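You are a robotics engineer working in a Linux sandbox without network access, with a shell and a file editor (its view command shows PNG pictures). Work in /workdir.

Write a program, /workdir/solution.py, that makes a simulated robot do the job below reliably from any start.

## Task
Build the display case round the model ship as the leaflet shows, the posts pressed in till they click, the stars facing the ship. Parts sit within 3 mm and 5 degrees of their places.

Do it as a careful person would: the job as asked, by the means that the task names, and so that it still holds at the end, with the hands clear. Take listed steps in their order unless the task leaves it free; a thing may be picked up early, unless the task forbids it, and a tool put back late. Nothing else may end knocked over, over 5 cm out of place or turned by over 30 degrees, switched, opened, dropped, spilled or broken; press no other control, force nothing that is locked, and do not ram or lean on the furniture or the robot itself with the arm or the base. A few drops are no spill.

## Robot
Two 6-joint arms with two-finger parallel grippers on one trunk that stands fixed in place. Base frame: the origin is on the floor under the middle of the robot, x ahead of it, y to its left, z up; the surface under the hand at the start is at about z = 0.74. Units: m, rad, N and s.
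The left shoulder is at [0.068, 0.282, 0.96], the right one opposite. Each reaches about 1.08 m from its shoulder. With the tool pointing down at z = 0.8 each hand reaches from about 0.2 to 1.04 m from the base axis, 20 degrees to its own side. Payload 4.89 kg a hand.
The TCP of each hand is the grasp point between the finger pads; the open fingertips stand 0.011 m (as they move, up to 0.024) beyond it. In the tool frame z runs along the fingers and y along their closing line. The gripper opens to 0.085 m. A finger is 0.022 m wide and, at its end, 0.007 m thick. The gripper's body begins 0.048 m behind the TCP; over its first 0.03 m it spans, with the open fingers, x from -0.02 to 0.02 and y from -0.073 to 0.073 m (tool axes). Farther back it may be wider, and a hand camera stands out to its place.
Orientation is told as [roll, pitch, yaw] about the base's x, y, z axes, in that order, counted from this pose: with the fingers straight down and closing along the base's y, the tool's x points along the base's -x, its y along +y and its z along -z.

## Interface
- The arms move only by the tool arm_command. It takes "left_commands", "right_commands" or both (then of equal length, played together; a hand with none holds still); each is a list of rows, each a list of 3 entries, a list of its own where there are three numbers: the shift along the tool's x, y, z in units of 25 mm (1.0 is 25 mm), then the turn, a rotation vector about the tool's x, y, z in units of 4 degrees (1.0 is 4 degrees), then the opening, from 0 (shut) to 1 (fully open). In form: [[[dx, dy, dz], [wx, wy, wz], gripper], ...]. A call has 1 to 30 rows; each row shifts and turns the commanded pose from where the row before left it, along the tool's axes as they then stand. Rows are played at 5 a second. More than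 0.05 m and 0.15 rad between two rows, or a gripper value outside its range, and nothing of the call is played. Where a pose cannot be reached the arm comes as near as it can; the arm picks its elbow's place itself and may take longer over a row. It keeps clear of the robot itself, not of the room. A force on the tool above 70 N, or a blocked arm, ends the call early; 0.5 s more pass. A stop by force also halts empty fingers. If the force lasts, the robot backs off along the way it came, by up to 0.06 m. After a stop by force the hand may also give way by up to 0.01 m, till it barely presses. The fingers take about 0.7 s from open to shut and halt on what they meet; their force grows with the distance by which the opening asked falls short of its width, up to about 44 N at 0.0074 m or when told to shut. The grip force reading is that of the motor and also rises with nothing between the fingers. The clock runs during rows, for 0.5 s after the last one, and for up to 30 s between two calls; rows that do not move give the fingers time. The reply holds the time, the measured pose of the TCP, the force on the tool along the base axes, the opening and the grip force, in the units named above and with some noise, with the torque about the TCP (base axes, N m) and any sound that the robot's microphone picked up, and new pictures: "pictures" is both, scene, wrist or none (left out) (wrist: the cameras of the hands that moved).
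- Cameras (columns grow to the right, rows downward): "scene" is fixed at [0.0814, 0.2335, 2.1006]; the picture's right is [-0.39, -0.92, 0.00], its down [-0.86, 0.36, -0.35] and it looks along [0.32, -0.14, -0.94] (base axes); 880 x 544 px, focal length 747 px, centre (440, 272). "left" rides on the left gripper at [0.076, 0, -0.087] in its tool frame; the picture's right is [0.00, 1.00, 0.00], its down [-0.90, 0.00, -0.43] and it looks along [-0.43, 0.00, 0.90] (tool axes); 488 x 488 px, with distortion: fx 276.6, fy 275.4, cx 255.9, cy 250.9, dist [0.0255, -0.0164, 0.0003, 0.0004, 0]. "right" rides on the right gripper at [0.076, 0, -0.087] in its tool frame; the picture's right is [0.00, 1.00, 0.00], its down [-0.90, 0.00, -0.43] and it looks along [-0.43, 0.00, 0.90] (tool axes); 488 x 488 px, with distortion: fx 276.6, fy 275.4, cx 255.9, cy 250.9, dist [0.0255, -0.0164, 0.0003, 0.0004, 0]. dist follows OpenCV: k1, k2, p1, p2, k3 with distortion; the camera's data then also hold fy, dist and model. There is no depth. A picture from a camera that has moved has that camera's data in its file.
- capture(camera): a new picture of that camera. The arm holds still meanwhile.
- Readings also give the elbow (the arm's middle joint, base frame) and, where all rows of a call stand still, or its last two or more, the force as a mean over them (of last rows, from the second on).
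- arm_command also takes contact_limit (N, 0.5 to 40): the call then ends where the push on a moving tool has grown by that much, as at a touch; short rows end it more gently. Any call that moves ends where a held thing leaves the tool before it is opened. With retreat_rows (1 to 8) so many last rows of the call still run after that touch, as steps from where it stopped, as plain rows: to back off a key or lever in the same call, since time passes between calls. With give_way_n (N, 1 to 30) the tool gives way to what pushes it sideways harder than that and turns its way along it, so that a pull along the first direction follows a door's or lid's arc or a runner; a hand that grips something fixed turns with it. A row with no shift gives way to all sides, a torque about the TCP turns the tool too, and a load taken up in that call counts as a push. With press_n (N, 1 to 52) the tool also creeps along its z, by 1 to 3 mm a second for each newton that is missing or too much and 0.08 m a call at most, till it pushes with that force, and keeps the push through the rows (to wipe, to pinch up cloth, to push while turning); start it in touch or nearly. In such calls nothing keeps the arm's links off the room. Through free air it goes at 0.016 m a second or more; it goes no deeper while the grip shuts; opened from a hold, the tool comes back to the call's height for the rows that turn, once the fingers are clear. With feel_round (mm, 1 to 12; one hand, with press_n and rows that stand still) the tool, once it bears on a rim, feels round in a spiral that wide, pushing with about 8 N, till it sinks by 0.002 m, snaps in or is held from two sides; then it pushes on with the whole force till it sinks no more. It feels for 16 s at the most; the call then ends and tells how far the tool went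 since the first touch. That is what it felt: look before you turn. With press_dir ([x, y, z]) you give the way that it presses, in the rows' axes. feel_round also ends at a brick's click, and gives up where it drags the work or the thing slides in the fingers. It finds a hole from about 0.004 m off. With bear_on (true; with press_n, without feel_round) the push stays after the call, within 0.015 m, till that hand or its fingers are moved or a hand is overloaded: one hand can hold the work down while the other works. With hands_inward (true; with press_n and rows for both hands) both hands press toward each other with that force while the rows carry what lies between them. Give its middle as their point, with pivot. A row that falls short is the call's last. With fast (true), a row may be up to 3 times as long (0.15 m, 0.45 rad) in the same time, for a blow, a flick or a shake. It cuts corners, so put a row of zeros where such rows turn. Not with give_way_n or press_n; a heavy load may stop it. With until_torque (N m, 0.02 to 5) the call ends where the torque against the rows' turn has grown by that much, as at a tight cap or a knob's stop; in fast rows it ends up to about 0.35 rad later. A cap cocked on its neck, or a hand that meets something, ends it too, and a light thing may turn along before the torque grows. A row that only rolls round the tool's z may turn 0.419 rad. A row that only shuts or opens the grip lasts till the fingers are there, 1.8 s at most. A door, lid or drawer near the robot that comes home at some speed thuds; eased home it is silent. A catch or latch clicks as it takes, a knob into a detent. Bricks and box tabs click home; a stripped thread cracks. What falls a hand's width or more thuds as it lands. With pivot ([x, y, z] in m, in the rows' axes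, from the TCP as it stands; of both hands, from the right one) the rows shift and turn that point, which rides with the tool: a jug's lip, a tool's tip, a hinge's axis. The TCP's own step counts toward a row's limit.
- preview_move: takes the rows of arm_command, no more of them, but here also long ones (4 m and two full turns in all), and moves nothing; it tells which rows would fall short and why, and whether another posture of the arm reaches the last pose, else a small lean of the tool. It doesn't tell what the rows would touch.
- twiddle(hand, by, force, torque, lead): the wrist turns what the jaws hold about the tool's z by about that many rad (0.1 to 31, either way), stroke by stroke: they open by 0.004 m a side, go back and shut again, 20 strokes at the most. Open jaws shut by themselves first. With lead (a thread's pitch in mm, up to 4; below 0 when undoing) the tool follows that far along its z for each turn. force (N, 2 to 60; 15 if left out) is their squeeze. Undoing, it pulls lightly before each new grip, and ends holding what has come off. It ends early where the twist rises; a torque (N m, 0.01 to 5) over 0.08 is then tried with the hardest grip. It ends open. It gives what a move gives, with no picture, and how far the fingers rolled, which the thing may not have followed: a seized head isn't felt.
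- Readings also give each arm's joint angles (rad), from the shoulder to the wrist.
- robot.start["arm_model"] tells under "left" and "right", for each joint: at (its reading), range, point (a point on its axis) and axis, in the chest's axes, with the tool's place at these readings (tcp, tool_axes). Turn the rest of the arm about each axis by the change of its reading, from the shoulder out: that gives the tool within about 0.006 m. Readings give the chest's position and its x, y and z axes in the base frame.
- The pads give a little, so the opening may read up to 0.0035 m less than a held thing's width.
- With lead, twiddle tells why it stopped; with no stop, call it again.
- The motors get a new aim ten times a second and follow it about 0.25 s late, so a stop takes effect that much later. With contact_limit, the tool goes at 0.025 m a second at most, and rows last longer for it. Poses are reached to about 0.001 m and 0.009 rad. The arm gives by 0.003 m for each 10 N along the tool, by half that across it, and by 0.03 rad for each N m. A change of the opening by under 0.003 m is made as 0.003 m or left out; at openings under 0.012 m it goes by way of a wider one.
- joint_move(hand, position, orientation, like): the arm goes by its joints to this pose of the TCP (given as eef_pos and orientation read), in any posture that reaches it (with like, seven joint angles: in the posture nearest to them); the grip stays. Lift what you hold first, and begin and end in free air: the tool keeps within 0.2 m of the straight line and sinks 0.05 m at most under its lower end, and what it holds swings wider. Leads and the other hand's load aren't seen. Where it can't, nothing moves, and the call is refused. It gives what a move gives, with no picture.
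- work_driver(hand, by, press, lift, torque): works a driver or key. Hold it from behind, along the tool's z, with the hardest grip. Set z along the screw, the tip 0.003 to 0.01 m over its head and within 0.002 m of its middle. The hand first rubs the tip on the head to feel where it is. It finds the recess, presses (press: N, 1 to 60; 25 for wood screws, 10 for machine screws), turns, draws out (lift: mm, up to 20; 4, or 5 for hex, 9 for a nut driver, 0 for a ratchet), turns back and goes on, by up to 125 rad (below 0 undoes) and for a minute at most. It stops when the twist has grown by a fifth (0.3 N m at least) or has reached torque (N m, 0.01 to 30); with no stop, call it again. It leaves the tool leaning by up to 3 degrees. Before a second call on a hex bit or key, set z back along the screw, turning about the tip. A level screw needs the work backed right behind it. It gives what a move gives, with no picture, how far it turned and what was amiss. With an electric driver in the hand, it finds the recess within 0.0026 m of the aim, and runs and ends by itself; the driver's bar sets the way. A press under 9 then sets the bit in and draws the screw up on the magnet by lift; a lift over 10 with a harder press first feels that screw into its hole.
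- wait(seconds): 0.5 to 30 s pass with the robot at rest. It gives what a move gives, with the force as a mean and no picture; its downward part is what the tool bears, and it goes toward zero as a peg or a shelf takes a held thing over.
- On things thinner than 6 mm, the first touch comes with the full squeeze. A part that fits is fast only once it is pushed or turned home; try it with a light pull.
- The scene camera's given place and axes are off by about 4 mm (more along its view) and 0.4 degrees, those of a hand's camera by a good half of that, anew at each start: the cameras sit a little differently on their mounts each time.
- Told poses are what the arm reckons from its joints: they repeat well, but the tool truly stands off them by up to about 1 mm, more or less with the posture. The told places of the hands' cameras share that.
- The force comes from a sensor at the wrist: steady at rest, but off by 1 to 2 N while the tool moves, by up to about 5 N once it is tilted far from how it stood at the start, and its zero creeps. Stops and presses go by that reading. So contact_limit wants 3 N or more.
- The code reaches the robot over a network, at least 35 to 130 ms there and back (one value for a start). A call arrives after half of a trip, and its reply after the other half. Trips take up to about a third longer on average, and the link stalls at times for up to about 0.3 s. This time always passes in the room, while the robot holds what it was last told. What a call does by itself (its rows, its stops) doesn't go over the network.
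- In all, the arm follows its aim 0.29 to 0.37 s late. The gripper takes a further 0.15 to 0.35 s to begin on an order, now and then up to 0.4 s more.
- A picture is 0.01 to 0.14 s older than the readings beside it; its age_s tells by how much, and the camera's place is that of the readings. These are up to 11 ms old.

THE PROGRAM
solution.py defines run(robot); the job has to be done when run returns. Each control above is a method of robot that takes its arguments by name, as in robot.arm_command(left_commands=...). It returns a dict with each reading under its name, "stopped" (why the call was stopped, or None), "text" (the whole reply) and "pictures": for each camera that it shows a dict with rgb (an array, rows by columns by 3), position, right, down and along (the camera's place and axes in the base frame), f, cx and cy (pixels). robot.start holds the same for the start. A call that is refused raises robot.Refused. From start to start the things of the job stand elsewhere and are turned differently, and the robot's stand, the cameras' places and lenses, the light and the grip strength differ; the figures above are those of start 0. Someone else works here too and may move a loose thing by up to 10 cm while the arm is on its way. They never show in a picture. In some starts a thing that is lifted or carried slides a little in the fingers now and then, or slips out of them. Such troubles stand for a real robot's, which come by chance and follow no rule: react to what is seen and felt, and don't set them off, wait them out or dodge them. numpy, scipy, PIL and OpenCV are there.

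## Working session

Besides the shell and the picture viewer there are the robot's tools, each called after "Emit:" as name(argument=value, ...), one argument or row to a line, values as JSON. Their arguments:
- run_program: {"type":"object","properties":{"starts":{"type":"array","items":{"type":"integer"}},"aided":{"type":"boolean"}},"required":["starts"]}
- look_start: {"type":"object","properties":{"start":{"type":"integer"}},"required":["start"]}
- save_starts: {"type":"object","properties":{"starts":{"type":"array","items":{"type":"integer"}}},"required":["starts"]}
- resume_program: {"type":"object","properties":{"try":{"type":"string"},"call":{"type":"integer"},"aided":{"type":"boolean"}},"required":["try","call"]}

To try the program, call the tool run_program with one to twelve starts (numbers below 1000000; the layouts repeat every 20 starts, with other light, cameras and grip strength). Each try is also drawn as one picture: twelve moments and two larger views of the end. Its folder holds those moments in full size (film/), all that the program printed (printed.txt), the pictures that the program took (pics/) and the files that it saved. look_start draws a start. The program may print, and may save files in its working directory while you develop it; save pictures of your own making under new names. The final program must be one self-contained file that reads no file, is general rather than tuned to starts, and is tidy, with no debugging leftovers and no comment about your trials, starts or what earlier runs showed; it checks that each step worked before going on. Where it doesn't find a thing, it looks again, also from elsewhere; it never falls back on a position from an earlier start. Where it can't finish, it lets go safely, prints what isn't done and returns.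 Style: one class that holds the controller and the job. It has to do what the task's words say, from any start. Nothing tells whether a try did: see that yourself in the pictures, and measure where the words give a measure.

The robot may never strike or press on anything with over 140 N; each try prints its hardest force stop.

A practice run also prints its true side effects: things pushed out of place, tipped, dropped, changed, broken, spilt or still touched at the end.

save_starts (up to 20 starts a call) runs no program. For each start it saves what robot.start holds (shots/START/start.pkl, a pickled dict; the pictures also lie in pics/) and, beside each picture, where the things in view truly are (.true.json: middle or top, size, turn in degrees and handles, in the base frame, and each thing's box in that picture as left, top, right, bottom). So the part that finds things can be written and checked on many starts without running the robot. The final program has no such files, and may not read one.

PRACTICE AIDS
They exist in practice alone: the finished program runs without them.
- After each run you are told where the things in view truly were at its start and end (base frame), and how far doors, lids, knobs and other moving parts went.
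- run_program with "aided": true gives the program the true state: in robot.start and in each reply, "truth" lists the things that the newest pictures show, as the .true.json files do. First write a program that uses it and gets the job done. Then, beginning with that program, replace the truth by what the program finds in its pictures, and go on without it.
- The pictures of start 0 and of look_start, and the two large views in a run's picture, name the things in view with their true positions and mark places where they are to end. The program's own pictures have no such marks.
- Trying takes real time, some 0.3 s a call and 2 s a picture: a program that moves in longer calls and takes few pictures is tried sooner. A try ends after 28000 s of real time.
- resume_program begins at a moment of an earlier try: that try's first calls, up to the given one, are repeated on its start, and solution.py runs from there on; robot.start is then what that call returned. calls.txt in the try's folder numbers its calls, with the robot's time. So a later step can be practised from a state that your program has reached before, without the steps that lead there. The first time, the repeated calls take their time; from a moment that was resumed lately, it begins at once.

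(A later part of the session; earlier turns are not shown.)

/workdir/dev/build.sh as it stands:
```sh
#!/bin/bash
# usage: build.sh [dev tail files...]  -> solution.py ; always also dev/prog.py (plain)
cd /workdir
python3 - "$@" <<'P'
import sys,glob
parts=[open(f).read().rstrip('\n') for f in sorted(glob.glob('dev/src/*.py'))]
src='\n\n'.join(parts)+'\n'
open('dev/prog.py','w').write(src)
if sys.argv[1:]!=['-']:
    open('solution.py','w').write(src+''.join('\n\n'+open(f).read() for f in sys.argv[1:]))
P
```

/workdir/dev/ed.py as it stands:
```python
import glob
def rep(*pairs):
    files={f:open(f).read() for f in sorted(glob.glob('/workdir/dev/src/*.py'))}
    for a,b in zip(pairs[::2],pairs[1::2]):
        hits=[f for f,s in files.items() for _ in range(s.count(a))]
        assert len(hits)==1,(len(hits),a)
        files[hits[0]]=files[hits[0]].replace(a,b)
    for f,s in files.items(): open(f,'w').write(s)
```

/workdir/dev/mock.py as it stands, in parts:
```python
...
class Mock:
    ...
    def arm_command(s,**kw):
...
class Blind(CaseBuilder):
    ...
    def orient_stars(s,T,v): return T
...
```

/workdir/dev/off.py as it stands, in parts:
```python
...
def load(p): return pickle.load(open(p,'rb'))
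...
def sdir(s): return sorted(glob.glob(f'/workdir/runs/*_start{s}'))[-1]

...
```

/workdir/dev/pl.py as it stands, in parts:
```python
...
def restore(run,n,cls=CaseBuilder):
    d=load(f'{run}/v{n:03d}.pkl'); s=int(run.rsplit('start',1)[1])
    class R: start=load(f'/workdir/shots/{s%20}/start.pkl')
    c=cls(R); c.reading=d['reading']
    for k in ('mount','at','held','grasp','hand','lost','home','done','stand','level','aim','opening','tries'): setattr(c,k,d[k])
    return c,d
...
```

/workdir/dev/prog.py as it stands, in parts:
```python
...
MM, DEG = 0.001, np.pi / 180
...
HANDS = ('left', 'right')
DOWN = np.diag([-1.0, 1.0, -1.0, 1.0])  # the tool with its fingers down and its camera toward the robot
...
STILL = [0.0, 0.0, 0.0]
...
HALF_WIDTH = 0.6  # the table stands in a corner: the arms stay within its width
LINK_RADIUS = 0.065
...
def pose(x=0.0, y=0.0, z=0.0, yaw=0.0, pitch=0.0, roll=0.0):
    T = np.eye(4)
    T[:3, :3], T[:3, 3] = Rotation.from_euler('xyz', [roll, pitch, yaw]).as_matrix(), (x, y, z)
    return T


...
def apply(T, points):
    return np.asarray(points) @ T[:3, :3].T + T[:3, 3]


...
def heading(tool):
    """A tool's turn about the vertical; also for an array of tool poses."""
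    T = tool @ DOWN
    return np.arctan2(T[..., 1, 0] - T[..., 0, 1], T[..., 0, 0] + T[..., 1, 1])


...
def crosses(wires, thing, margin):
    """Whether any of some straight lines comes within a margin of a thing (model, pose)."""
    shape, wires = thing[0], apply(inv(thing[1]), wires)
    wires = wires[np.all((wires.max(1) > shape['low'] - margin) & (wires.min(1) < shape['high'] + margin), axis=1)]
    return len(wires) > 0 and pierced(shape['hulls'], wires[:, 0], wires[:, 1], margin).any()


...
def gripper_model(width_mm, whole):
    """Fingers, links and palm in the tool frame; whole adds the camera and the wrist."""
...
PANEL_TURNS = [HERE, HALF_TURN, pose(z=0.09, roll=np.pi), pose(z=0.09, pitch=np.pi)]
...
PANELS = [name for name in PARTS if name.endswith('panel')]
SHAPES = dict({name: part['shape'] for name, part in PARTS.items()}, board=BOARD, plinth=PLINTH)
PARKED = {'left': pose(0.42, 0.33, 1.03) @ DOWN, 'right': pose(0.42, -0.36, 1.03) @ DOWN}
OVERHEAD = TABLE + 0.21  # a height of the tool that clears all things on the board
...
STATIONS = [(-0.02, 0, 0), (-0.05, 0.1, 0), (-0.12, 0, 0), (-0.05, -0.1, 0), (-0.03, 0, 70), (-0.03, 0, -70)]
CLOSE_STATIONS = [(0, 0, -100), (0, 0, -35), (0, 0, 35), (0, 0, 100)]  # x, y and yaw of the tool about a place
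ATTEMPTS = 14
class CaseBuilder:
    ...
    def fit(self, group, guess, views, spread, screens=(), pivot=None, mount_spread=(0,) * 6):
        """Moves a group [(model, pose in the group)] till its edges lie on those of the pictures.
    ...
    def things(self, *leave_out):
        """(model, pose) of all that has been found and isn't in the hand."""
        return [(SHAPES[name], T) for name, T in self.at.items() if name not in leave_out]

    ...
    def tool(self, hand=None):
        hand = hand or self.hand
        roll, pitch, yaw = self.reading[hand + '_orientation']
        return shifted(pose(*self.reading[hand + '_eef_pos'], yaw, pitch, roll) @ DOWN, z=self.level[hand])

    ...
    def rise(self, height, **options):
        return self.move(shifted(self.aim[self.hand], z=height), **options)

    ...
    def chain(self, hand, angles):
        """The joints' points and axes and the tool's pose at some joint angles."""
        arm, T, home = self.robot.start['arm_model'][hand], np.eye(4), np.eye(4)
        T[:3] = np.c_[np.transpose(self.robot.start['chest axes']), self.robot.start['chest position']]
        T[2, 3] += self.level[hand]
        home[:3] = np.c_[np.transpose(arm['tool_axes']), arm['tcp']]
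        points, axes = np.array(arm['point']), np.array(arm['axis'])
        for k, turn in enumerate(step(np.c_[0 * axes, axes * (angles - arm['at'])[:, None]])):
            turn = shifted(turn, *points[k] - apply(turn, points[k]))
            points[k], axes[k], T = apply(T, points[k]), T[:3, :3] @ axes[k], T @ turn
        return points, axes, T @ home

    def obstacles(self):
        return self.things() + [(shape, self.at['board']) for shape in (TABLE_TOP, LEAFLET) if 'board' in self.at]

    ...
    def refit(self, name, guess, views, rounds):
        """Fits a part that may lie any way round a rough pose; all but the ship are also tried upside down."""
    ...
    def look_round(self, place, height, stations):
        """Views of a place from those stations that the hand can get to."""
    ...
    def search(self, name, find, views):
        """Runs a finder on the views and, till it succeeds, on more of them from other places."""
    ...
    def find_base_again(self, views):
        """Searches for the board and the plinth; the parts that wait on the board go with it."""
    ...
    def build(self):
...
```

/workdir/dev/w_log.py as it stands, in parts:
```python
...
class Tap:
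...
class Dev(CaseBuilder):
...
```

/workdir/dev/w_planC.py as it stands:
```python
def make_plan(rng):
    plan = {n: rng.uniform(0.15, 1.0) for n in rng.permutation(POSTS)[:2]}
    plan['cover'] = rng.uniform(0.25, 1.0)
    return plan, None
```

```bash
cd /workdir/dev; cat off.py mock.py f4.py t2.py; ls ../runs/019_start154 | head -20; tail -n 12 ../runs/019_start154/calls.txt | cut -c1-400
```

```text
# offline helpers on logged views
import sys; sys.path.insert(0,'/workdir/dev')
import pickle, glob, numpy as np, cv2
from prog import *
from geo import save, grid, gam
def load(p): return pickle.load(open(p,'rb'))
def builder(s):
    class R:
        start=load(f'/workdir/shots/{s%20}/start.pkl')
    return CaseBuilder(R)
def getview(c,path,state=True):
    d=load(path) if isinstance(path,str) else path; v=dict(d,rgb=d['rgb'].astype(np.float32),screens=[])
    if d['camera'] in HANDS: v['screens']=[(gripper_model(round(d['width']/MM),False),d['carrier'])]
    if 'green' not in v:
        r, g, b = np.log(cv2.GaussianBlur(v['rgb'], (0, 0), 0.7) + 10).transpose(2, 0, 1)
        v.update(green=np.minimum(g - r - 0.15, g - b + 0.15) / 0.15, red=(r - np.maximum(g, b) - 0.7) / 0.4, blue=(b - np.maximum(r, g) - 0.28) / 0.25, warm=r - b)
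    if state:
        c.mount=dict(d['mount']); c.at=dict(d['at']); c.held=d['held']; c.grasp=d['grasp']; c.hand=d['hand']
        if d['camera'] in HANDS:
            T=d['carrier']; c.reading=dict(c.reading); h=d['camera']
            c.reading[h+'_eef_pos']=T[:3,3]; c.reading[h+'_orientation']=Rotation.from_matrix((T@DOWN)[:3,:3]).as_euler('xyz'); c.reading[h+'_grip_width']=d['width']
    return v
def tr(v,name): return [t for t in v['truth'] if t['name']==name]
def fmt(a): return ' '.join(f'{x:6.1f}' for x in a)
def tw(T): return twist_of(T)/np.repeat([MM,DEG],3)
def overlay(c,v,items,f=2,g=0.7,screens=(),crop=None):
    im=cv2.resize(gam(v['rgb'],g),None,fx=f,fy=f,interpolation=cv2.INTER_CUBIC); allp=[]
    P=lambda p:tuple(np.rint(((p+0.5)*f-0.5)*16).astype(int))
    for shape,T in items:
        e=c.edges(v,shape,T,[*items,*screens],T,4)
        if e is None: continue
        miss,h=c.peaks(e['sharp'],1.0); allp.append(e['uv'])
        for uv,t,m,hh in zip(e['uv'],e['tangent'],miss,h):
            col=(0,255,0) if abs(m)<0.5 and hh>.5 else (255,255,0) if abs(m)<1.1 and hh>.5 else (255,0,255)
            cv2.line(im,P(uv-0.45*t),P(uv+0.45*t),col,1,cv2.LINE_AA,4)
    if crop:
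        p=np.concatenate(allp) if allp else np.array([[244,244]]); m=(p.min(0)+p.max(0))/2*f; M=np.float32([[1,0,crop[0]/2-m[0]],[0,1,crop[1]/2-m[1]]]).round()
        im=cv2.warpAffine(im,M,crop)
    return np.ascontiguousarray(im[::-1,::-1]) if v['camera']!='scene' else im
def sdir(s): return sorted(glob.glob(f'/workdir/runs/*_start{s}'))[-1]

def old(c,path):
    """a view of the first aided batch"""
    d=load(path); last=d['last']; c.reading=last
    h='scene' if 'dist' not in d else min(HANDS,key=lambda h:norm(np.subtract(last[h+'_eef_pos'],d['position'])))
    if h in HANDS: c.hand=h
    v=c.view_of(h,d); v['truth']=d['truth']; v['told']=inv(v['carrier'])@c.told_camera(d); return v
# kinematic stand-in for planning tests
from off import *
class Mock:
    class Refused(Exception): pass
    def __init__(s,k):
        s.start=load(f'/workdir/shots/{k}/start.pkl'); s.r=dict(s.start); s.c=None; s.worst=0; s.rows=0; s.path=[]
    def arm_command(s,**kw):
        c=s.c; h='left' if 'left_commands' in kw else 'right'; T=c.tool(h); q=np.array(s.r[h+'_joint angles'],float); r=dict(s.r)
        for d,w,g in kw[h+'_commands']:
            assert norm(d)*0.025<0.05 and norm(w)*4*DEG<0.15
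            T=T@step(np.r_[np.array(d)*0.025,np.array(w)*4*DEG]); s.rows+=1
            for _ in range(10):
                P,A,t=c.chain(h,q); m=np.r_[(T-t)[:3,3],twist_of(T@inv(t))[3:]]
                if norm(m)<1e-4: break
                J=np.r_[np.cross(A,t[:3,3]-P).T,A.T]; q+=np.clip(J.T@np.linalg.solve(J@J.T+1e-4*np.eye(6),m),-.3,.3)
            s.worst=max(s.worst,norm(m)); s.path.append(T[:3,3])
        r[h+'_eef_pos']=T[:3,3]; r[h+'_orientation']=Rotation.from_matrix((T@DOWN)[:3,:3]).as_euler('xyz'); r[h+'_joint angles']=q
        r[h+'_grip_width']=max(g*0.085,s.width) ; r['stopped']=None; r['heard']=['snap'] if 'press_n' in kw else None; s.r=r; return r
class Blind(CaseBuilder):
    notes=()
    def look(s,camera=None): return None
    def locate(s,name,views,loose): s.robot.width=PARTS[name]['width']
    def follow_plinth(s,v,n): pass
    def orient_stars(s,T,v): return T
    def fit_thing(s,name,guess,*a): return guess,0
    def lower_into(s,T,feel): s.move(s.holding_at(T,0)); s.notes+=(f"put {s.hand[0]} {np.round(lean(s.tool())[:2]/DEG).astype(int)} {heading(s.tool())/DEG:.0f}",); return 0
    def fetch(s,name): super().fetch(name); s.notes+=(f"take {s.hand[0]} {np.round(lean(s.tool())[:2]/DEG).astype(int)} {heading(s.tool())/DEG:.0f}",)
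    def press(s,*a,**k): s.clicked=True
def scene(k,ship=None):
    m=Mock(k); m.width=0; c=Blind(m); m.c=c; v=load(sdir(20+k)+'/v003.pkl'); P=tr(v,'black plinth')[0]['centre']; B=pose(P[0]+.005,0,.749)
    c.use('right'); c.use('left'); c.stand=dict(zip(['ship',*POSTS,'cover',*PANELS],[FORECOURT,*HOLDERS,RAILS,*[RACKS[j] for j in (3,1,0,2)]]))
    c.at.update(board=B,plinth=pose(P[0],0,.773)); c.at.update({n:c.stand_of(n) for n in PARTS})
    t=tr(v,'model ship')[0]; c.at['ship']=pose(*t['centre'],np.radians(t['yaw']+180))@pose(0.0085,0,-0.015) if ship is None else ship
    return m,c
if __name__=='__main__':
  import time
  for k in range(int(sys.argv[1]),20,2):
    m,c=scene(k); t0=time.time(); o=c.at['ship']; e=''
    try:
        for n in (PARTS if k<3 else ['ship']): c.install_next()
    except RuntimeError as x: e=str(x)
    print(k,np.round(o[:2,3],3),c.notes,e,len(c.done),'rows',m.rows,'ik %.4f'%m.worst,'%.1fs'%(time.time()-t0),flush=True)
from off import *
import time, sys
def centre(name,T): sh=SHAPES[name]; return apply(T,(sh['low']+sh['high'])/2)
TN={'ship':'model ship','post':'corner post','cover':'clear cover'}
def tname(name): return TN.get(name.split()[-1]) or {'starry panel': name, 'front panel': 'long clear panel'}.get(name, 'short clear panel')
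def cases(pat):
    for r in sorted(glob.glob(f'/workdir/runs/{pat}')):
        ds=sorted((load(p) for p in glob.glob(r+'/drop_*.pkl')),key=lambda d:d['views'][0])
        yield r,int(r.rsplit('start',1)[1]),ds
def stands(c): c.stand=dict(zip(['ship',*POSTS,'cover',*PANELS],[FORECOURT,*HOLDERS,RAILS,*[RACKS[j] for j in (3,1,0,2)]]))
if __name__=='__main__':
    res={}
    for r,s,ds in cases(sys.argv[1]):
        c=builder(s); found={}
        for d in ds:
            name=d['name']; views=[getview(c,f"{r}/v{n:03d}.pkl") for n in d['views'][:-1]]; c.at=dict(d['at'],**found); c.held=None; stands(c)
            if name in PANELS: c.stand[name]=inv(c.at['board'])@d['origin']
            t0=time.time(); T=c.refit(name,c.find_ship(views),views,6)[0] if name=='ship' else c.find_fallen(name,views)
            if T is None: print(s,name,'NONE',flush=True); continue
            err=min(norm(centre(name,T)-[0,0,0.0025]-t['centre']) for t in d['truth'] if t['name']==tname(name))/MM
            print(s,f'{name:17s}',len(views),f'{time.time()-t0:4.1f}s q {c.support([(SHAPES[name],HERE)],T,views,c.screens(name)):.2f} err {err:.0f}','  <<<<'*int(err>5),flush=True)
            found[name]=T; res[s,name]=T
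    pickle.dump(res,open(f'found_{sys.argv[1][:3]}.pkl','wb'))
from pl import *
import re,sys
from f4 import centre,tname
for run in sorted(glob.glob('/workdir/runs/'+sys.argv[1])):
    seen=set()
    for l in open(run+'/log.txt'):
        m=re.search(r' v(\d+) FOUND (.*) q (\S+) (\d+) views.*err \[(.*)\] yaw',l)
        if not m: continue
        n,name,q,k=int(m[1]),m[2],float(m[3]),int(m[4])
        if (name,q>0.65) in seen and q>0.65: continue
        seen.add((name,q>0.65))
        c,d=restore(run,n); views=[getview(c,f'{run}/v{j:03d}.pkl',False) for j in range(n-k+1,n+1)]
        G=c.at[name]; T,q2=c.refit(name,G,views,8)
        e=min(((centre(name,T)-[0,0,c.level[c.hand]]-t['centre'])/MM for t in d['truth'] if t['name']==tname(name)),key=norm)
        print(run[-3:],n,f'{name:17s} old q {q} err [{m[5]}]  new q {q2:.2f} err',fmt(e),'<<<'*int(norm(e)>3),flush=True)
calls.txt
film
film.png
log.txt
pics
printed.txt
solution.py
v001.pkl
v002.pkl
v003.pkl
v004.pkl
v005.pkl
v006.pkl
v007.pkl
v008.pkl
v009.pkl
v010.pkl
v011.pkl
v012.pkl
v013.pkl
270 577.9 s arm_command
271 579.0 s arm_command
272 580.0 s arm_command
273 581.2 s arm_command
274 582.2 s arm_command
275 583.2 s arm_command
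276 584.2 s arm_command
277 585.2 s arm_command
278 586.2 s arm_command
279 587.2 s arm_command
280 588.3 s arm_command
281 589.3 s arm_command
```

```bash
cd /workdir/dev; grep -n "fell short" ../runs/019_start154/log.txt | head -5; grep -n -B12 -m1 "fell short" ../runs/019_start154/log.txt | cut -c1-200; grep -n -B8 -A3 -m1 "fell short" ../runs/019_start180/log.txt | cut -c1-200
cat > ../solution.py <<'E'
import numpy as np
def run(robot):
    print(robot.start['text'])
    for rows in ([[[0,0,1.0],[0,0,0],0.3]]*2, [[[0,0,-1.0],[0,0,0],0.3]]*2):
        r=robot.preview_move(right_commands=rows); print(r['text'])
    r=robot.arm_command(left_commands=[[[0,1.4,0],[0,0,0],1.0]]*4); print(r['text'])
    for rows in ([[[0,0,1.0],[0,0,0],0.3]]*2, [[[0,0,-1.0],[0,0,0],0.3]]*2):
        r=robot.preview_move(right_commands=rows); print(r['text'])
E
```

```text
85: 541.9 c248 v62 !! the arm fell short
87: 543.1 c249 v62 !! the arm fell short
89: 544.4 c250 v62 !! the arm fell short
91: 545.7 c251 v62 !! the arm fell short
93: 546.9 c252 v62 !! the arm fell short
73- 376.6 c184 v40 LOST front right post [([0.679, 0.086, 0.817], -90.0, 0), ([0.567, 0.086, 0.817], -90.0, 0), ([0.68, -0.086, 0.817], 0.0, 0), ([0.594, -0.185, 0.757], -12.0, 90)]
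74- 428.5 c205 v50 FOUND front right post q 0.91 4 views, on board [-43.7 -227.3 8.1 -89.6 10.7 -8.4] err [-0.8 0.8 -0.1] yaw -0.2 tilt 90.2/90
75- 428.5 c205 v50 == fetch front right post
76- 443.2 c208 v51 locate front right post q 0.91 moved [-0.2 0.2 -0.1 0.1 0.2 1.0] err [-0.9 0.7 -0.1] yaw 7.8 tilt 90.3/90
77- 455.7 c216 v51 fetched front right post w [15.8] F 30.9 right lean [0.3 2.7] yaw 78 hold [-23.0 -0.0 10.0] err [-0.4 0.6 0.0] yaw 7.0 tilt 90.3/90
78- 460.2 c218 v52 in hand q 0.90 right lean [0.1 -0.0] yaw 90 slid [6.0 -0.1 1.4 0.0 -0.0 -0.0] err [-0.2 2.0 -6.4] yaw -8.6 tilt 89.9/90
79- 466.1 c221 v52 lowered True [4.1 -1.0 0.5 0.3 -0.1 -0.0] F [-0.1, -0.4, 0.2]
80- 466.1 c221 v52 let go [4.1 -1.0 0.5 0.3 -0.1 -0.0]
81- 470.3 c224 v52 !! the front right post was set down for a new grip
82- 470.3 c224 v52 LOST front right post [([0.679, 0.086, 0.817], -90.0, 0), ([0.567, 0.086, 0.817], -90.0, 0), ([0.68, -0.086, 0.817], 0.0, 0), ([0.419, 0.018, 0.748], -1.0, 90)]
83- 524.3 c245 v62 FOUND front right post q 0.94 4 views, on board [-209.9 -25.7 -1.4 -1.7 -127.2 -127.1] err [-0.4 0.6 -0.6] yaw 0.3 tilt 90.0/90
84- 524.3 c245 v62 == fetch front right post
85: 541.9 c248 v62 !! the arm fell short
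39- 256.5 c118 v34 !! the front left post is not where it was
40- 256.5 c118 v34 LOST front left post [([0.679, 0.086, 0.817], -90.0, 0), ([0.502, -0.02, 0.757], 176.0, 90), ([0.528, -0.285, 0.808], -90.0, 0), ([0.528, -0.345, 0.808], -90.0, 0)]
41- 313.4 c139 v44 FOUND front left post q 0.93 4 views, on board [-129.0 -63.6 7.8 -73.9 -65.0 -69.8] err [-0.2 0.0 -0.5] yaw 4.9 tilt 90.3/90
42- 313.4 c139 v44 == fetch front left post
43- 335.1 c143 v45 locate front left post q 0.76 moved [0.1 -0.0 -0.0 -0.0 0.0 -0.1] err [-0.2 -0.0 -0.4] yaw 4.8 tilt 90.3/90
44- 343.8 c148 v45 fetched front left post w [16.0] F 37.1 right lean [-30.0 5.0] yaw -93 hold [19.8 0.0 73.8] err [-0.6 0.8 -1.3] yaw 4.6 tilt 90.3/90
45- 359.0 c151 v46 in hand q 0.83 right lean [-0.3 -60.3] yaw 180 slid [0.1 0.1 -1.4 0.0 -0.0 0.0] err [0.5 -0.3 -0.7] yaw -0.1 tilt 0.3/1
46- 359.0 c151 v46 plinth q 0.97 moved [-0.5 0.8 -0.0 0.0 0.0 0.2]
47: 371.7 c154 v46 !! the arm fell short
48- 371.7 c154 v46 !! no clear way
49- 371.7 c154 v46 !! no clear way
50- 371.7 c154 v46 !! no clear way
```

Emit:
resume_program(
  try="019_start154",
  call=248,
)

```text
start 154: the program ran to its end; ended at 544 s after 5 calls; force stops 0; side effects: none; picture: runs/020_start154/film.png
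truly, at the start (base frame, m): model ship middle [0.444, 0.24, 0.761], turned 119.0 degrees; short clear panel middle [0.553, 0.225, 0.794], turned -90.0 degrees; short clear panel middle [0.603, 0.225, 0.794], turned -90.0 degrees; long clear panel middle [0.653, 0.225, 0.794], turned -90.0 degrees; starry panel middle [0.703, 0.225, 0.794], turned -90.0 degrees; clear cover middle [0.678, -0.25, 0.772], turned -90.0 degrees; corner post middle [0.528, -0.165, 0.808], turned -90.0 degrees; corner post middle [0.528, -0.225, 0.808], turned -90.0 degrees; corner post middle [0.528, -0.285, 0.808], turned -90.0 degrees; corner post middle [0.528, -0.345, 0.808], turned -90.0 degrees; black plinth middle [0.623, 0.0, 0.774], turned -90.0 degrees; project board middle [0.628, 0.0, 0.756], turned -90.0 degrees
truly, at the end (base frame, m): model ship middle [0.623, -0.008, 0.806], turned -90.0 degrees; short clear panel middle [0.553, 0.225, 0.794], turned -90.0 degrees; short clear panel middle [0.603, 0.225, 0.794], turned -90.0 degrees; long clear panel middle [0.653, 0.225, 0.794], turned -90.0 degrees; starry panel middle [0.703, 0.225, 0.794], turned -90.0 degrees; clear cover middle [0.68, -0.251, 0.772], turned -91.0 degrees; corner post middle [0.679, 0.086, 0.817], turned -90.0 degrees; corner post middle [0.567, 0.086, 0.817], turned -90.0 degrees; corner post middle [0.68, -0.086, 0.817], turned 0.0 degrees; corner post middle [0.419, 0.018, 0.748], turned -1.0 degrees; black plinth middle [0.623, 0.0, 0.774], turned -90.0 degrees; project board middle [0.628, 0.0, 0.756], turned -90.0 degrees
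t: 541.9
left_eef_pos: [0.4209, 0.331, 1.0258]
left_orientation: [0.0, 0.0, 0.0]
left_wrist_force: [-0.8, 0.4, -0.1]
left_wrist_torque: [-0.05, -0.11, 0.01]
left_grip_width: 0.0853
left_gripper_force: 0.0
left_joint angles: [-0.127, -0.319, 0.0, 2.136, 1.817, 1.571, -0.127]
left_elbow: [-0.0719, 0.3962, 1.3629]
right_eef_pos: [0.4206, 0.0783, 0.8114]
right_orientation: [-0.453, -0.405, -0.696]
right_wrist_force: [1.3, -1.0, -2.7]
right_wrist_torque: [-0.09, 0.2, -0.13]
right_grip_width: 0.0263
right_gripper_force: 0.0
right_joint angles: [0.867, 0.773, 0.0, 1.351, 1.639, 1.937, 1.751]
right_elbow: [0.2472, -0.1891, 1.264]
right hand out of reach, approached as far as the arm can: row 1 (row 1: the arm would meet the other arm; short by 0.002 m and 0.105 rad)
right joints allow a turn about the tool's z of: [1.222, -4.712]
chest position: [-0.0, 0.0001, 0.9599]
chest axes: [[1.0, 0.0, 0.0], [0.0, 1.0, 0.0], [0.0, 0.0, 1.0]]
every row is in reach
right hand would fall short: row 1, 2 (row 1: the arm would meet the other arm; short by 0.025 m and 0.0 rad; no clear posture reaches the last pose from here; it does with the tool turned by [0.0, 0.209, -0.14] rad about the base axes)
t: 543.6
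left_eef_pos: [0.4206, 0.4713, 1.026]
left_orientation: [-0.003, 0.0, 0.0]
left_wrist_force: [-0.3, 0.3, -0.3]
left_wrist_torque: [-0.03, -0.05, 0.0]
left_grip_width: 0.0853
left_gripper_force: 0.1
left_joint angles: [-0.52, -0.342, 0.0, 2.15, 1.808, 1.567, -0.52]
left_elbow: [-0.0599, 0.3431, 1.36]
right_eef_pos: [0.4207, 0.0784, 0.8114]
right_orientation: [-0.453, -0.405, -0.696]
right_wrist_force: [1.1, -0.8, -2.9]
right_wrist_torque: [-0.12, 0.17, -0.11]
right_grip_width: 0.0263
right_gripper_force: 0.0
right_joint angles: [0.867, 0.773, 0.0, 1.351, 1.641, 1.937, 1.751]
right_elbow: [0.2472, -0.1891, 1.264]
left joints allow a turn about the tool's z of: [2.443, -3.491]
chest position: [-0.0, 0.0001, 0.9599]
chest axes: [[1.0, 0.0, 0.0], [0.0, 1.0, 0.0], [0.0, 0.0, 1.0]]
every row is in reach
every row is in reach
```

```bash
cd /workdir/dev; ./build.sh; cat > t9.py <<'E'
from pl import *
c,d=restore(sdir(154).replace('020','019'),62)
def sk(h,q):
    P,A,T=c.chain(h,np.array(q)); K=np.r_[P[3:],T[None,:3,3]]; return K,np.linspace(K[:-1],K[1:],12).reshape(-1,3)
R,r=sk('right',[0.867, 0.773, 0.0, 1.351, 1.639, 1.937, 1.751])
for q in ([-0.127, -0.319, 0.0, 2.136, 1.817, 1.571, -0.127],[-0.52, -0.342, 0.0, 2.15, 1.808, 1.567, -0.52]):
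    L,l=sk('left',q); D=norm(r[:,None]-l,axis=2); i,j=np.unravel_index(D.argmin(),D.shape); print(D.min(),r[i],l[j]); print(L.round(3))
print(R.round(3)); print(c.robot.start['arm_model']['left']['range'],c.robot.start['arm_model']['right']['range'])
# least distance in natural runs
for run in sorted(glob.glob('/workdir/runs/019_*')+glob.glob('/workdir/runs/018_*')):
    best=(9,)
    for p in sorted(glob.glob(run+'/v*.pkl')):
        d=load(p); rd=d['reading']; l=sk('left',rd['left_joint angles'])[1]; r=sk('right',rd['right_joint angles'])[1]
        best=min(best,(round(norm(r[:,None]-l,axis=2).min(),3),p[-8:]))
    print(run[-12:],best)
E
OMP_NUM_THREADS=1 python3 t9.py
```

```text
0.18328120497750183 [0.39149117 0.15221773 1.00254641] [0.42123042 0.33103176 1.02962259]
[[-0.071  0.396  1.367]
 [ 0.306  0.444  1.272]
 [ 0.322  0.318  1.272]
 [ 0.421  0.331  1.172]
 [ 0.421  0.331  1.03 ]]
0.32119453708811746 [0.39661971 0.1532184  0.99079957] [0.4209898  0.47109414 1.02987692]
[[-0.06   0.343  1.364]
 [ 0.271  0.532  1.272]
 [ 0.334  0.422  1.272]
 [ 0.421  0.471  1.172]
 [ 0.421  0.471  1.03 ]]
[[ 0.247 -0.189  1.267]
 [ 0.463  0.065  1.061]
 [ 0.366  0.147  1.061]
 [ 0.422  0.158  0.932]
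 [ 0.421  0.078  0.815]]
[[-2.96706, 2.96706], [-1.65806, 1.95477], [0.0, 0.0], [0.03491, 2.86234], [-1.15192, 4.76475], [-2.96706, 2.96706], [-3.05433, 3.05433]] [[-2.96706, 2.96706], [-1.65806, 1.95477], [0.0, 0.0], [0.03491, 2.86234], [-1.15192, 4.76475], [-2.96706, 2.96706], [-3.05433, 3.05433]]
018_start160 (np.float64(0.223), 'v020.pkl')
018_start161 (9,)
018_start162 (np.float64(0.279), 'v020.pkl')
018_start166 (9,)
018_start167 (9,)
018_start169 (np.float64(0.305), 'v020.pkl')
018_start170 (9,)
018_start173 (9,)
018_start174 (9,)
018_start176 (np.float64(0.249), 'v020.pkl')
019_start140 (np.float64(0.221), 'v032.pkl')
019_start142 (np.float64(0.279), 'v020.pkl')
019_start143 (np.float64(0.174), 'v025.pkl')
019_start146 (np.float64(0.155), 'v072.pkl')
019_start149 (np.float64(0.306), 'v032.pkl')
019_start154 (np.float64(0.184), 'v065.pkl')
019_start180 (np.float64(0.223), 'v020.pkl')
019_start181 (np.float64(0.155), 'v049.pkl')
019_start187 (np.float64(0.153), 'v046.pkl')
019_start190 (np.float64(0.306), 'v031.pkl')
```

```bash
cd /workdir/dev; grep -h FOUND ../runs/01[6-9]_*/log.txt | sed -E 's/.*FOUND (.*) q ([0-9.]+) ([0-9]+) views.*err \[(.*)\] yaw.*/\1|\2|\3|\4/' | python3 -c "
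import sys,collections,numpy as np
D=collections.defaultdict(list)
for l in sys.stdin:
    try: n,q,k,e=l.strip().split('|')
    except: continue
    e=np.linalg.norm([float(x) for x in e.split()]); D[n.split()[-1],e<5].append(float(q))
for k,v in sorted(D.items()): print(k,len(v),sorted(v)[:14] if k[1] else sorted(v)[-14:])
"
```

```text
('cover', np.False_) 4 [0.35, 0.36, 0.36, 0.37]
('cover', np.True_) 8 [0.75, 0.79, 0.79, 0.81, 0.82, 0.82, 0.84, 0.86]
('panel', np.False_) 13 [0.29, 0.32, 0.41, 0.43, 0.44, 0.44, 0.45, 0.45, 0.49, 0.49, 0.54, 0.58, 0.66]
('panel', np.True_) 108 [0.63, 0.64, 0.64, 0.65, 0.65, 0.65, 0.66, 0.66, 0.66, 0.67, 0.67, 0.67, 0.68, 0.68]
('post', np.False_) 6 [0.15, 0.46, 0.47, 0.48, 0.49, 0.62]
('post', np.True_) 135 [0.61, 0.62, 0.73, 0.73, 0.74, 0.74, 0.75, 0.75, 0.77, 0.77, 0.77, 0.77, 0.77, 0.77]
('ship', np.False_) 1 [0.34]
('ship', np.True_) 8 [0.84, 0.85, 0.88, 0.88, 0.89, 0.9, 0.9, 0.93]
```

```bash
cd /workdir/dev; cat > /tmp/e.py <<'E'
from ed import rep
rep('''    """How awkward tool poses are: it grows with their lean and their turn, to the left a little more."""
    return (np.arccos(np.clip(-tools[..., 2, 2], -1, 1)) / DEG) ** 2 / 60 + 3 * np.abs(heading(tools) + 0.1)
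''','''    """How awkward tool poses are: it grows with their lean and their turn, and is huge where they face backward."""
    tilt, turn = np.arccos(np.clip(-tools[..., 2, 2], -1, 1)) / DEG, heading(tools)
    return tilt ** 2 / 60 + 3 * np.abs(turn + 0.1) + 1000 * (np.abs(turn) > 165 * DEG)
''',
'''PARKED = {'left': pose(0.42, 0.33, 1.03) @ DOWN, 'right': pose(0.42, -0.36, 1.03) @ DOWN}
''','''PARKED = {'left': pose(0.42, 0.39, 1.03) @ DOWN, 'right': pose(0.42, -0.39, 1.03) @ DOWN}
ELBOW_ROOM = 0.21  # how far the working arm stays from the parked hand
FREE_AIR = (0.58, 0.0, 1.15)
''',
'''        within the table's width and with its links off all things."""
        angles = np.array(self.reading[hand + '_joint angles'], float)
        low, high = np.array(self.robot.start['arm_model'][hand]['range']).T
''','''        within the table's width and with its links off all things and off the parked hand."""
        angles = np.array(self.reading[hand + '_joint angles'], float)
        low, high = np.array(self.robot.start['arm_model'][hand]['range']).T
        parked = PARKED['right' if hand == 'left' else 'left'][:2, 3]
''',
'''                    side = max(points[3:, 1].max() + LINK_RADIUS, apply(T, gripper_model(50, True)['wires'])[..., 1].max())
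                    links = np.stack([points[3:5], points[4:6]], 1)
                    if (norm(miss) > 1e-3 or spare < 0.1 or abs(axes[4] @ axes[6]) > 0.94 or side > HALF_WIDTH
                            or any(crosses(links, thing, LINK_RADIUS) for thing in self.obstacles())):
''','''                    gripper = apply(T, gripper_model(50, True)['wires'])
                    side = max(points[3:, 1].max() + LINK_RADIUS, gripper[..., 1].max())
                    room = norm(np.r_[points[4:, :2], [T[:2, 3]]] - parked, axis=1).min()
                    links = np.stack([points[3:5], points[4:6]], 1)
                    if (norm(miss) > 1e-3 or spare < 0.1 or abs(axes[4] @ axes[6]) > 0.94
                            or side > HALF_WIDTH or room < ELBOW_ROOM
                            or any(crosses(links, thing, LINK_RADIUS) for thing in self.obstacles())):
''',
'''    def use(self, hand):
''','''    def unwind(self):
        """Frees an arm that has got stuck: up as far as it will go, then by its joints to its first posture."""
        self.aim[self.hand] = self.tool()
        with contextlib.suppress(RuntimeError):
            self.rise(max(FREE_AIR[2] - self.tool()[2, 3], 0))
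        if self.tool()[2, 3] > OVERHEAD + 0.1:
            self.reading = self.robot.joint_move(hand=self.hand, position=list(FREE_AIR), orientation=STILL,
                                                 like=list(self.robot.start[self.hand + '_joint angles']))
            self.aim[self.hand] = self.tool()

    def use(self, hand):
''',
'''import functools
''','''import contextlib
import functools
''',
'''        """Tries a step till it works; tells whether it did."""
        for _ in range(ATTEMPTS):
            try:
                action()
                return True
            except (RuntimeError, ValueError, self.robot.Refused) as trouble:
                print(f"{self.reading['t']:.0f} s: {trouble}")
        return False
''','''        """Tries a step till it works; tells whether it did."""
        stuck = False
        for _ in range(ATTEMPTS):
            before = self.tool()
            try:
                if stuck:
                    self.unwind()
                action()
                return True
            except (RuntimeError, ValueError, self.robot.Refused) as trouble:
                print(f"{self.reading['t']:.0f} s: {trouble}")
                stuck = not self.lost and norm((self.tool() - before)[:3, 3]) < 0.01
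        return False
''',
'''    def find_again(self, name):
        """Searches for a thing, first round where it was last, and has a close look at it."""
        last = self.lost[name]
        views = self.look_round(last[:, 3], OVERHEAD, STATIONS)
        if name == 'plinth':
            self.find_base_again(views)
        else:
            self.at.pop(name, None)
            finder = self.find_ship if name == 'ship' else functools.partial(self.find_fallen, name)
            self.at[name] = self.search(name, finder, views)
            corners = apply(self.at[name], SHAPES[name]['wires'])
            close = self.look_round(corners.mean((0, 1)), corners[..., 2].max() + 0.05, CLOSE_STATIONS)
            guesses = self.at.pop(name), finder(views + close)
            views = self.sightings[name] = close if len(close) > 1 else close + views
            T = max((self.refit(name, T, views, 6) for T in guesses if T is not None), key=lambda fit: fit[1])[0]
            if name in PANELS:
                T = max((T @ turn for turn in PANEL_TURNS), key=lambda U: np.trace(inv(last) @ U))
            self.at[name] = self.orient_stars(T, views) if name == 'starry panel' else T
        del self.lost[name]
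''','''    def find_and_confirm(self, name, views):
        """The pose of a part that some views show, if a close look bears it out."""
        finder = self.find_ship if name == 'ship' else functools.partial(self.find_fallen, name)
        rough = finder(views)
        if rough is None:
            return None
        self.at[name] = rough
        corners = apply(rough, SHAPES[name]['wires'])
        close = self.look_round(corners.mean((0, 1)), corners[..., 2].max() + 0.05, CLOSE_STATIONS)
        guesses = [T for T in (self.at.pop(name), finder(views + close)) if T is not None]
        self.sightings[name] = close if len(close) > 1 else close + views
        T, support = max((self.refit(name, T, self.sightings[name], 6) for T in guesses), key=lambda fit: fit[1])
        return T if support > 0.55 else None

    def find_again(self, name):
        """Searches for a thing, first round where it was last."""
        last = self.lost[name]
        views = self.look_round(last[:, 3], OVERHEAD, STATIONS)
        if name == 'plinth':
            self.find_base_again(views)
        else:
            self.at.pop(name, None)
            T = self.search(name, functools.partial(self.find_and_confirm, name), views)
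            if name in PANELS:
                T = max((T @ turn for turn in PANEL_TURNS), key=lambda U: np.trace(inv(last) @ U))
            self.at[name] = self.orient_stars(T, self.sightings[name]) if name == 'starry panel' else T
        del self.lost[name]
''')
E
python3 /tmp/e.py 2>&1 || PYTHONPATH=/workdir/dev python3 /tmp/e.py; ./build.sh; (OMP_NUM_THREADS=1 python3 mock.py 0 > m0.txt 2>&1 & OMP_NUM_THREADS=1 python3 mock.py 1 > m1.txt 2>&1; wait); cat m0.txt m1.txt | cut -c1-330
```

```text
Traceback (most recent call last):
  File "/tmp/e.py", line 1, in <module>
    from ed import rep
ModuleNotFoundError: No module named 'ed'
0 [0.514 0.368] ('take l [0 0] 3', 'put l [0 0] 90', 'take l [0 0] -0', 'put l [0 0] -0', 'take r [0 0] 0', 'put r [0 0] 0', 'take r [0 0] 0', 'put r [0 0] 0', 'take r [0 0] 0', 'put r [0 0] 0', 'take l [0 0] -90', 'put l [0 0] -90', 'take l [0 0] -90', 'put l [0 0] 0', 'take l [0 0] -90', 'put l [0 0] 0', 'take l [0 0] -90', 'p
2 [0.521 0.019] ('take l [0 0] -21', 'put l [0 0] 90', 'take l [0 0] -0', 'put l [0 0] -0', 'take r [0 0] 0', 'put r [0 0] 0', 'take r [0 0] 0', 'put r [0 0] 0', 'take r [0 0] 0', 'put r [0 0] 0', 'take l [0 0] -90', 'put l [0 0] -90', 'take l [0 0] -90', 'put l [0 0] 0', 'take l [0 0] -90', 'put l [0 0] 0', 'take l [0 0] -90', 
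4 [0.826 0.412] ('take l [0 0] -78', 'put l [0 0] 90')  1 rows 132 ik 0.0001 1.1s
6 [0.636 0.307] ('take l [0 0] -28', 'put l [0 0] 90')  1 rows 123 ik 0.0000 0.7s
8 [0.68  0.422] ('take l [0 0] 69', 'put l [0 0] -90')  1 rows 132 ik 0.0000 0.9s
10 [0.718 0.362] ('take l [0 0] -19', 'put l [0 0] 90')  1 rows 119 ik 0.0001 0.9s
12 [0.962 0.467] ('take l [11 -9] -3', 'put l [-8  0] -90')  1 rows 138 ik 0.0001 6.4s
14 [0.448 0.233] ('take l [0 0] -61', 'put l [0 0] 90')  1 rows 125 ik 0.0001 0.7s
16 [0.753 0.396] ('take l [0 0] 9', 'put l [0 0] 90')  1 rows 122 ik 0.0001 1.2s
18 [0.728 0.384] ('take l [0 0] -20', 'put l [0 0] -90')  1 rows 119 ik 0.0001 0.7s
1 [0.662 0.339] ('take l [0 0] -98', 'put l [0 0] 90', 'take l [0 0] -0', 'put l [0 0] -0', 'take r [0 0] -0', 'put r [0 0] -0', 'take r [0 0] -0', 'put r [0 0] -0', 'take r [0 0] -0', 'put r [0 0] -0', 'take l [0 0] -90', 'put l [0 0] -90', 'take l [0 0] -90', 'put l [0 0] 0', 'take l [0 0] -90', 'put l [0 0] 0', 'take l [0 0] 
3 [0.639 0.436] ('take l [0 0] -24', 'put l [0 0] 90')  1 rows 120 ik 0.0001 0.8s
5 [0.891 0.457] ('take l [ 7 -4] 56', 'put l [-8  0] -90')  1 rows 135 ik 0.0001 1.2s
7 [0.628 0.098] ('take l [0 0] 46', 'put l [0 0] 90')  1 rows 104 ik 0.0001 0.4s
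9 [0.69  0.381] ('take l [0 0] -13', 'put l [0 0] -90')  1 rows 119 ik 0.0000 1.1s
11 [0.764 0.501] ('take l [15  6] -67', 'put l [16  0] -90')  1 rows 132 ik 0.0001 1.6s
13 [0.685 0.358] ('take l [0 0] 61', 'put l [0 0] 90')  1 rows 119 ik 0.0000 1.1s
15 [0.664 0.436] ('take l [0 0] -77', 'put l [0 0] -90')  1 rows 127 ik 0.0001 0.8s
17 [0.603 0.455] ('take l [  1 -16] 5', 'put l [16  0] 90')  1 rows 119 ik 0.0001 1.1s
19 [0.688 0.439] ('take l [6 5] -48', 'put l [8 0] -90')  1 rows 123 ik 0.0001 0.9s
```

Emit:
save_starts(
  starts=[180,154],
)

```text
shots/180: start.pkl, pics/000_scene.true.json, pics/000_right.true.json, pics/000_left.true.json
shots/154: start.pkl, pics/000_scene.true.json, pics/000_right.true.json, pics/000_left.true.json
```

```bash
cd /workdir/dev; export PYTHONPATH=/workdir/dev; python3 - <<'E'
from ed import rep
rep("stuck = not self.lost and norm(","stuck = norm(")
E
cat > w_resume.py <<'E'
def run(robot):
    first = pickle.load(open(f'/workdir/shots/{START}/start.pkl', 'rb')); d = pickle.load(open(STATE, 'rb'))
    tap = Tap(robot); now = robot.start; tap.start = first
    c = Dev(tap); tap.owner = c; c.reading = now
    for k in ('mount', 'at', 'held', 'grasp', 'hand', 'lost', 'home', 'done', 'stand', 'level', 'opening', 'tries'): setattr(c, k, d[k])
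    c.aim = {h: c.tool(h) for h in HANDS}; c.survey = lambda: None
    tweak(c); c.build()
E
cat > w_r1.py <<'E'
START, STATE = 180, '/workdir/runs/019_start180/v046.pkl'
def tweak(c):
    u = c.undone; c.undone = lambda: u() if 'front left post' in u() else []
E
./build.sh dev/w_log.py dev/w_resume.py dev/w_r1.py
```

```text
(no output)
```

Emit:
resume_program(
  try="019_start180",
  call=154,
  aided=true,
)

```text
start 180: the program ran to its end; ended at 515 s after 57 calls; force stops 0; side effects: none; picture: runs/022_start180/film.png
truly, at the start (base frame, m): model ship middle [0.506, 0.368, 0.764], turned -177.0 degrees; short clear panel middle [0.553, 0.225, 0.794], turned -90.0 degrees; short clear panel middle [0.603, 0.225, 0.794], turned -90.0 degrees; long clear panel middle [0.653, 0.225, 0.794], turned -90.0 degrees; starry panel middle [0.703, 0.225, 0.794], turned -90.0 degrees; clear cover middle [0.678, -0.25, 0.772], turned -90.0 degrees; corner post middle [0.528, -0.165, 0.808], turned -90.0 degrees; corner post middle [0.528, -0.225, 0.808], turned -90.0 degrees; corner post middle [0.528, -0.285, 0.808], turned -90.0 degrees; corner post middle [0.528, -0.345, 0.808], turned -90.0 degrees; black plinth middle [0.623, 0.0, 0.774], turned -90.0 degrees; project board middle [0.628, 0.0, 0.756], turned -90.0 degrees; leaflet middle [0.883, 0.0, 0.873], turned -90.0 degrees
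truly, at the end (base frame, m): model ship middle [0.623, -0.008, 0.806], turned -90.0 degrees; short clear panel middle [0.553, 0.225, 0.794], turned -90.0 degrees; short clear panel middle [0.603, 0.225, 0.794], turned -90.0 degrees; long clear panel middle [0.653, 0.225, 0.794], turned -90.0 degrees; starry panel middle [0.703, 0.225, 0.794], turned -90.0 degrees; clear cover middle [0.678, -0.25, 0.772], turned -90.0 degrees; corner post middle [0.679, 0.086, 0.817], turned -90.0 degrees; corner post middle [0.567, 0.085, 0.817], turned -90.0 degrees; corner post middle [0.528, -0.285, 0.808], turned -90.0 degrees; corner post middle [0.528, -0.345, 0.808], turned -90.0 degrees
372 s: no clear way
404 s: the front left post was set down for a new grip
The display case is built.
```

```bash
cd /workdir/dev; cut -c1-200 ../runs/022_start180/log.txt; sed -n 153,165p ../runs/022_start180/calls.txt; ./build.sh dev/w_log.py dev/w_drop.py dev/w_planC.py
```

```text
 371.7 c0 v0 !! no clear way
 392.0 c4 v1 in hand q 0.89 right lean [0.2 60.0] yaw 0 slid [0.1 0.1 -1.7 0.0 -0.1 0.0] err [-1.1 -0.3 -1.4] yaw -0.0 tilt 0.2/1
 400.3 c9 v1 lowered True [-0.5 -0.7 -1.3 0.2 0.0 0.1] F [-1.2, 1.0, -1.2]
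 400.3 c9 v1 let go [-0.5 -0.7 -1.3 0.2 0.0 0.1]
 404.4 c12 v1 !! the front left post was set down for a new grip
 404.4 c12 v1 LOST front left post [([0.679, 0.086, 0.817], -90.0, 0), ([0.528, -0.226, 0.808], -90.0, 0), ([0.528, -0.285, 0.808], -90.0, 0), ([0.528, -0.345, 0.808], -90.0, 0)]
 457.7 c33 v11 FOUND front left post q 0.91 4 views, on board [-99.6 -225.4 15.8 -0.0 0.0 -0.0] err [-0.3 0.3 0.7] yaw -0.1 tilt 0.0/0
 457.7 c33 v11 == fetch front left post
 475.4 c36 v12 locate front left post q 0.84 moved [-0.0 0.0 -0.0 0.0 0.0 0.1] err [-0.3 0.3 0.7] yaw -0.1 tilt 0.0/0
 484.1 c41 v12 fetched front left post w [16.0] F 36.8 right lean [-0.0 -0.1] yaw -0 hold [-0.0 0.0 80.6] err [-0.3 0.3 0.3] yaw -0.1 tilt 0.0/0
 488.7 c43 v13 in hand q 0.81 right lean [-0.0 -0.1] yaw -0 slid [-0.0 0.0 -0.2 -0.0 0.0 -0.0] err [0.2 -0.3 0.4] yaw -0.1 tilt 0.0/0
 488.7 c43 v13 plinth q 0.96 moved [0.4 -0.3 0.0 0.0 0.0 0.0]
 494.5 c46 v13 lowered False [0.0 0.1 0.8 -0.0 0.0 -0.0] F [-0.8, 0.6, 0.8]
 496.0 c47 v13 press 8  [567.4 86.0 853.8] [-2.2, -0.6, 6.9] False
 497.5 c48 v13 press 14  [567.5 86.2 853.7] [-3.0, -1.1, 14.6] False
 499.0 c49 v13 press 20  [567.5 86.0 853.6] [-3.4, -0.2, 20.8] False
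 500.6 c50 v13   heard snap None tcp [567.8 85.7 852.7]
 500.6 c50 v13 press 26  [567.8 85.7 852.7] [-4.3, -1.6, 25.4] True
 500.6 c50 v13 let go [0.7 0.3 -0.4 0.1 -0.1 -0.0]
 509.8 c56 v14 plinth q 0.92 moved [-0.6 -0.3 0.0 0.0 0.0 0.2]
 509.8 c56 v14 locate front left post q 0.84 moved [-0.1 -0.2 0.5 -0.0 -0.0 0.1] err [-0.8 -0.1 0.4] yaw 0.3 tilt 0.0/0
 509.8 c56 v14 locate ship q 0.90 moved [0.3 -0.3 0.1 0.0 0.2 0.1] err [-0.0 -0.6 -0.6] yaw 0.4 tilt 0.2/0
153 370.6 s arm_command
154 371.7 s arm_command
155 381.5 s arm_command
156 386.3 s joint_move
157 390.9 s arm_command
158 392.0 s arm_command
159 394.6 s arm_command
160 395.6 s arm_command
161 396.8 s arm_command
162 397.9 s arm_command
163 400.3 s arm_command
164 401.4 s arm_command
165 402.7 s arm_command
```

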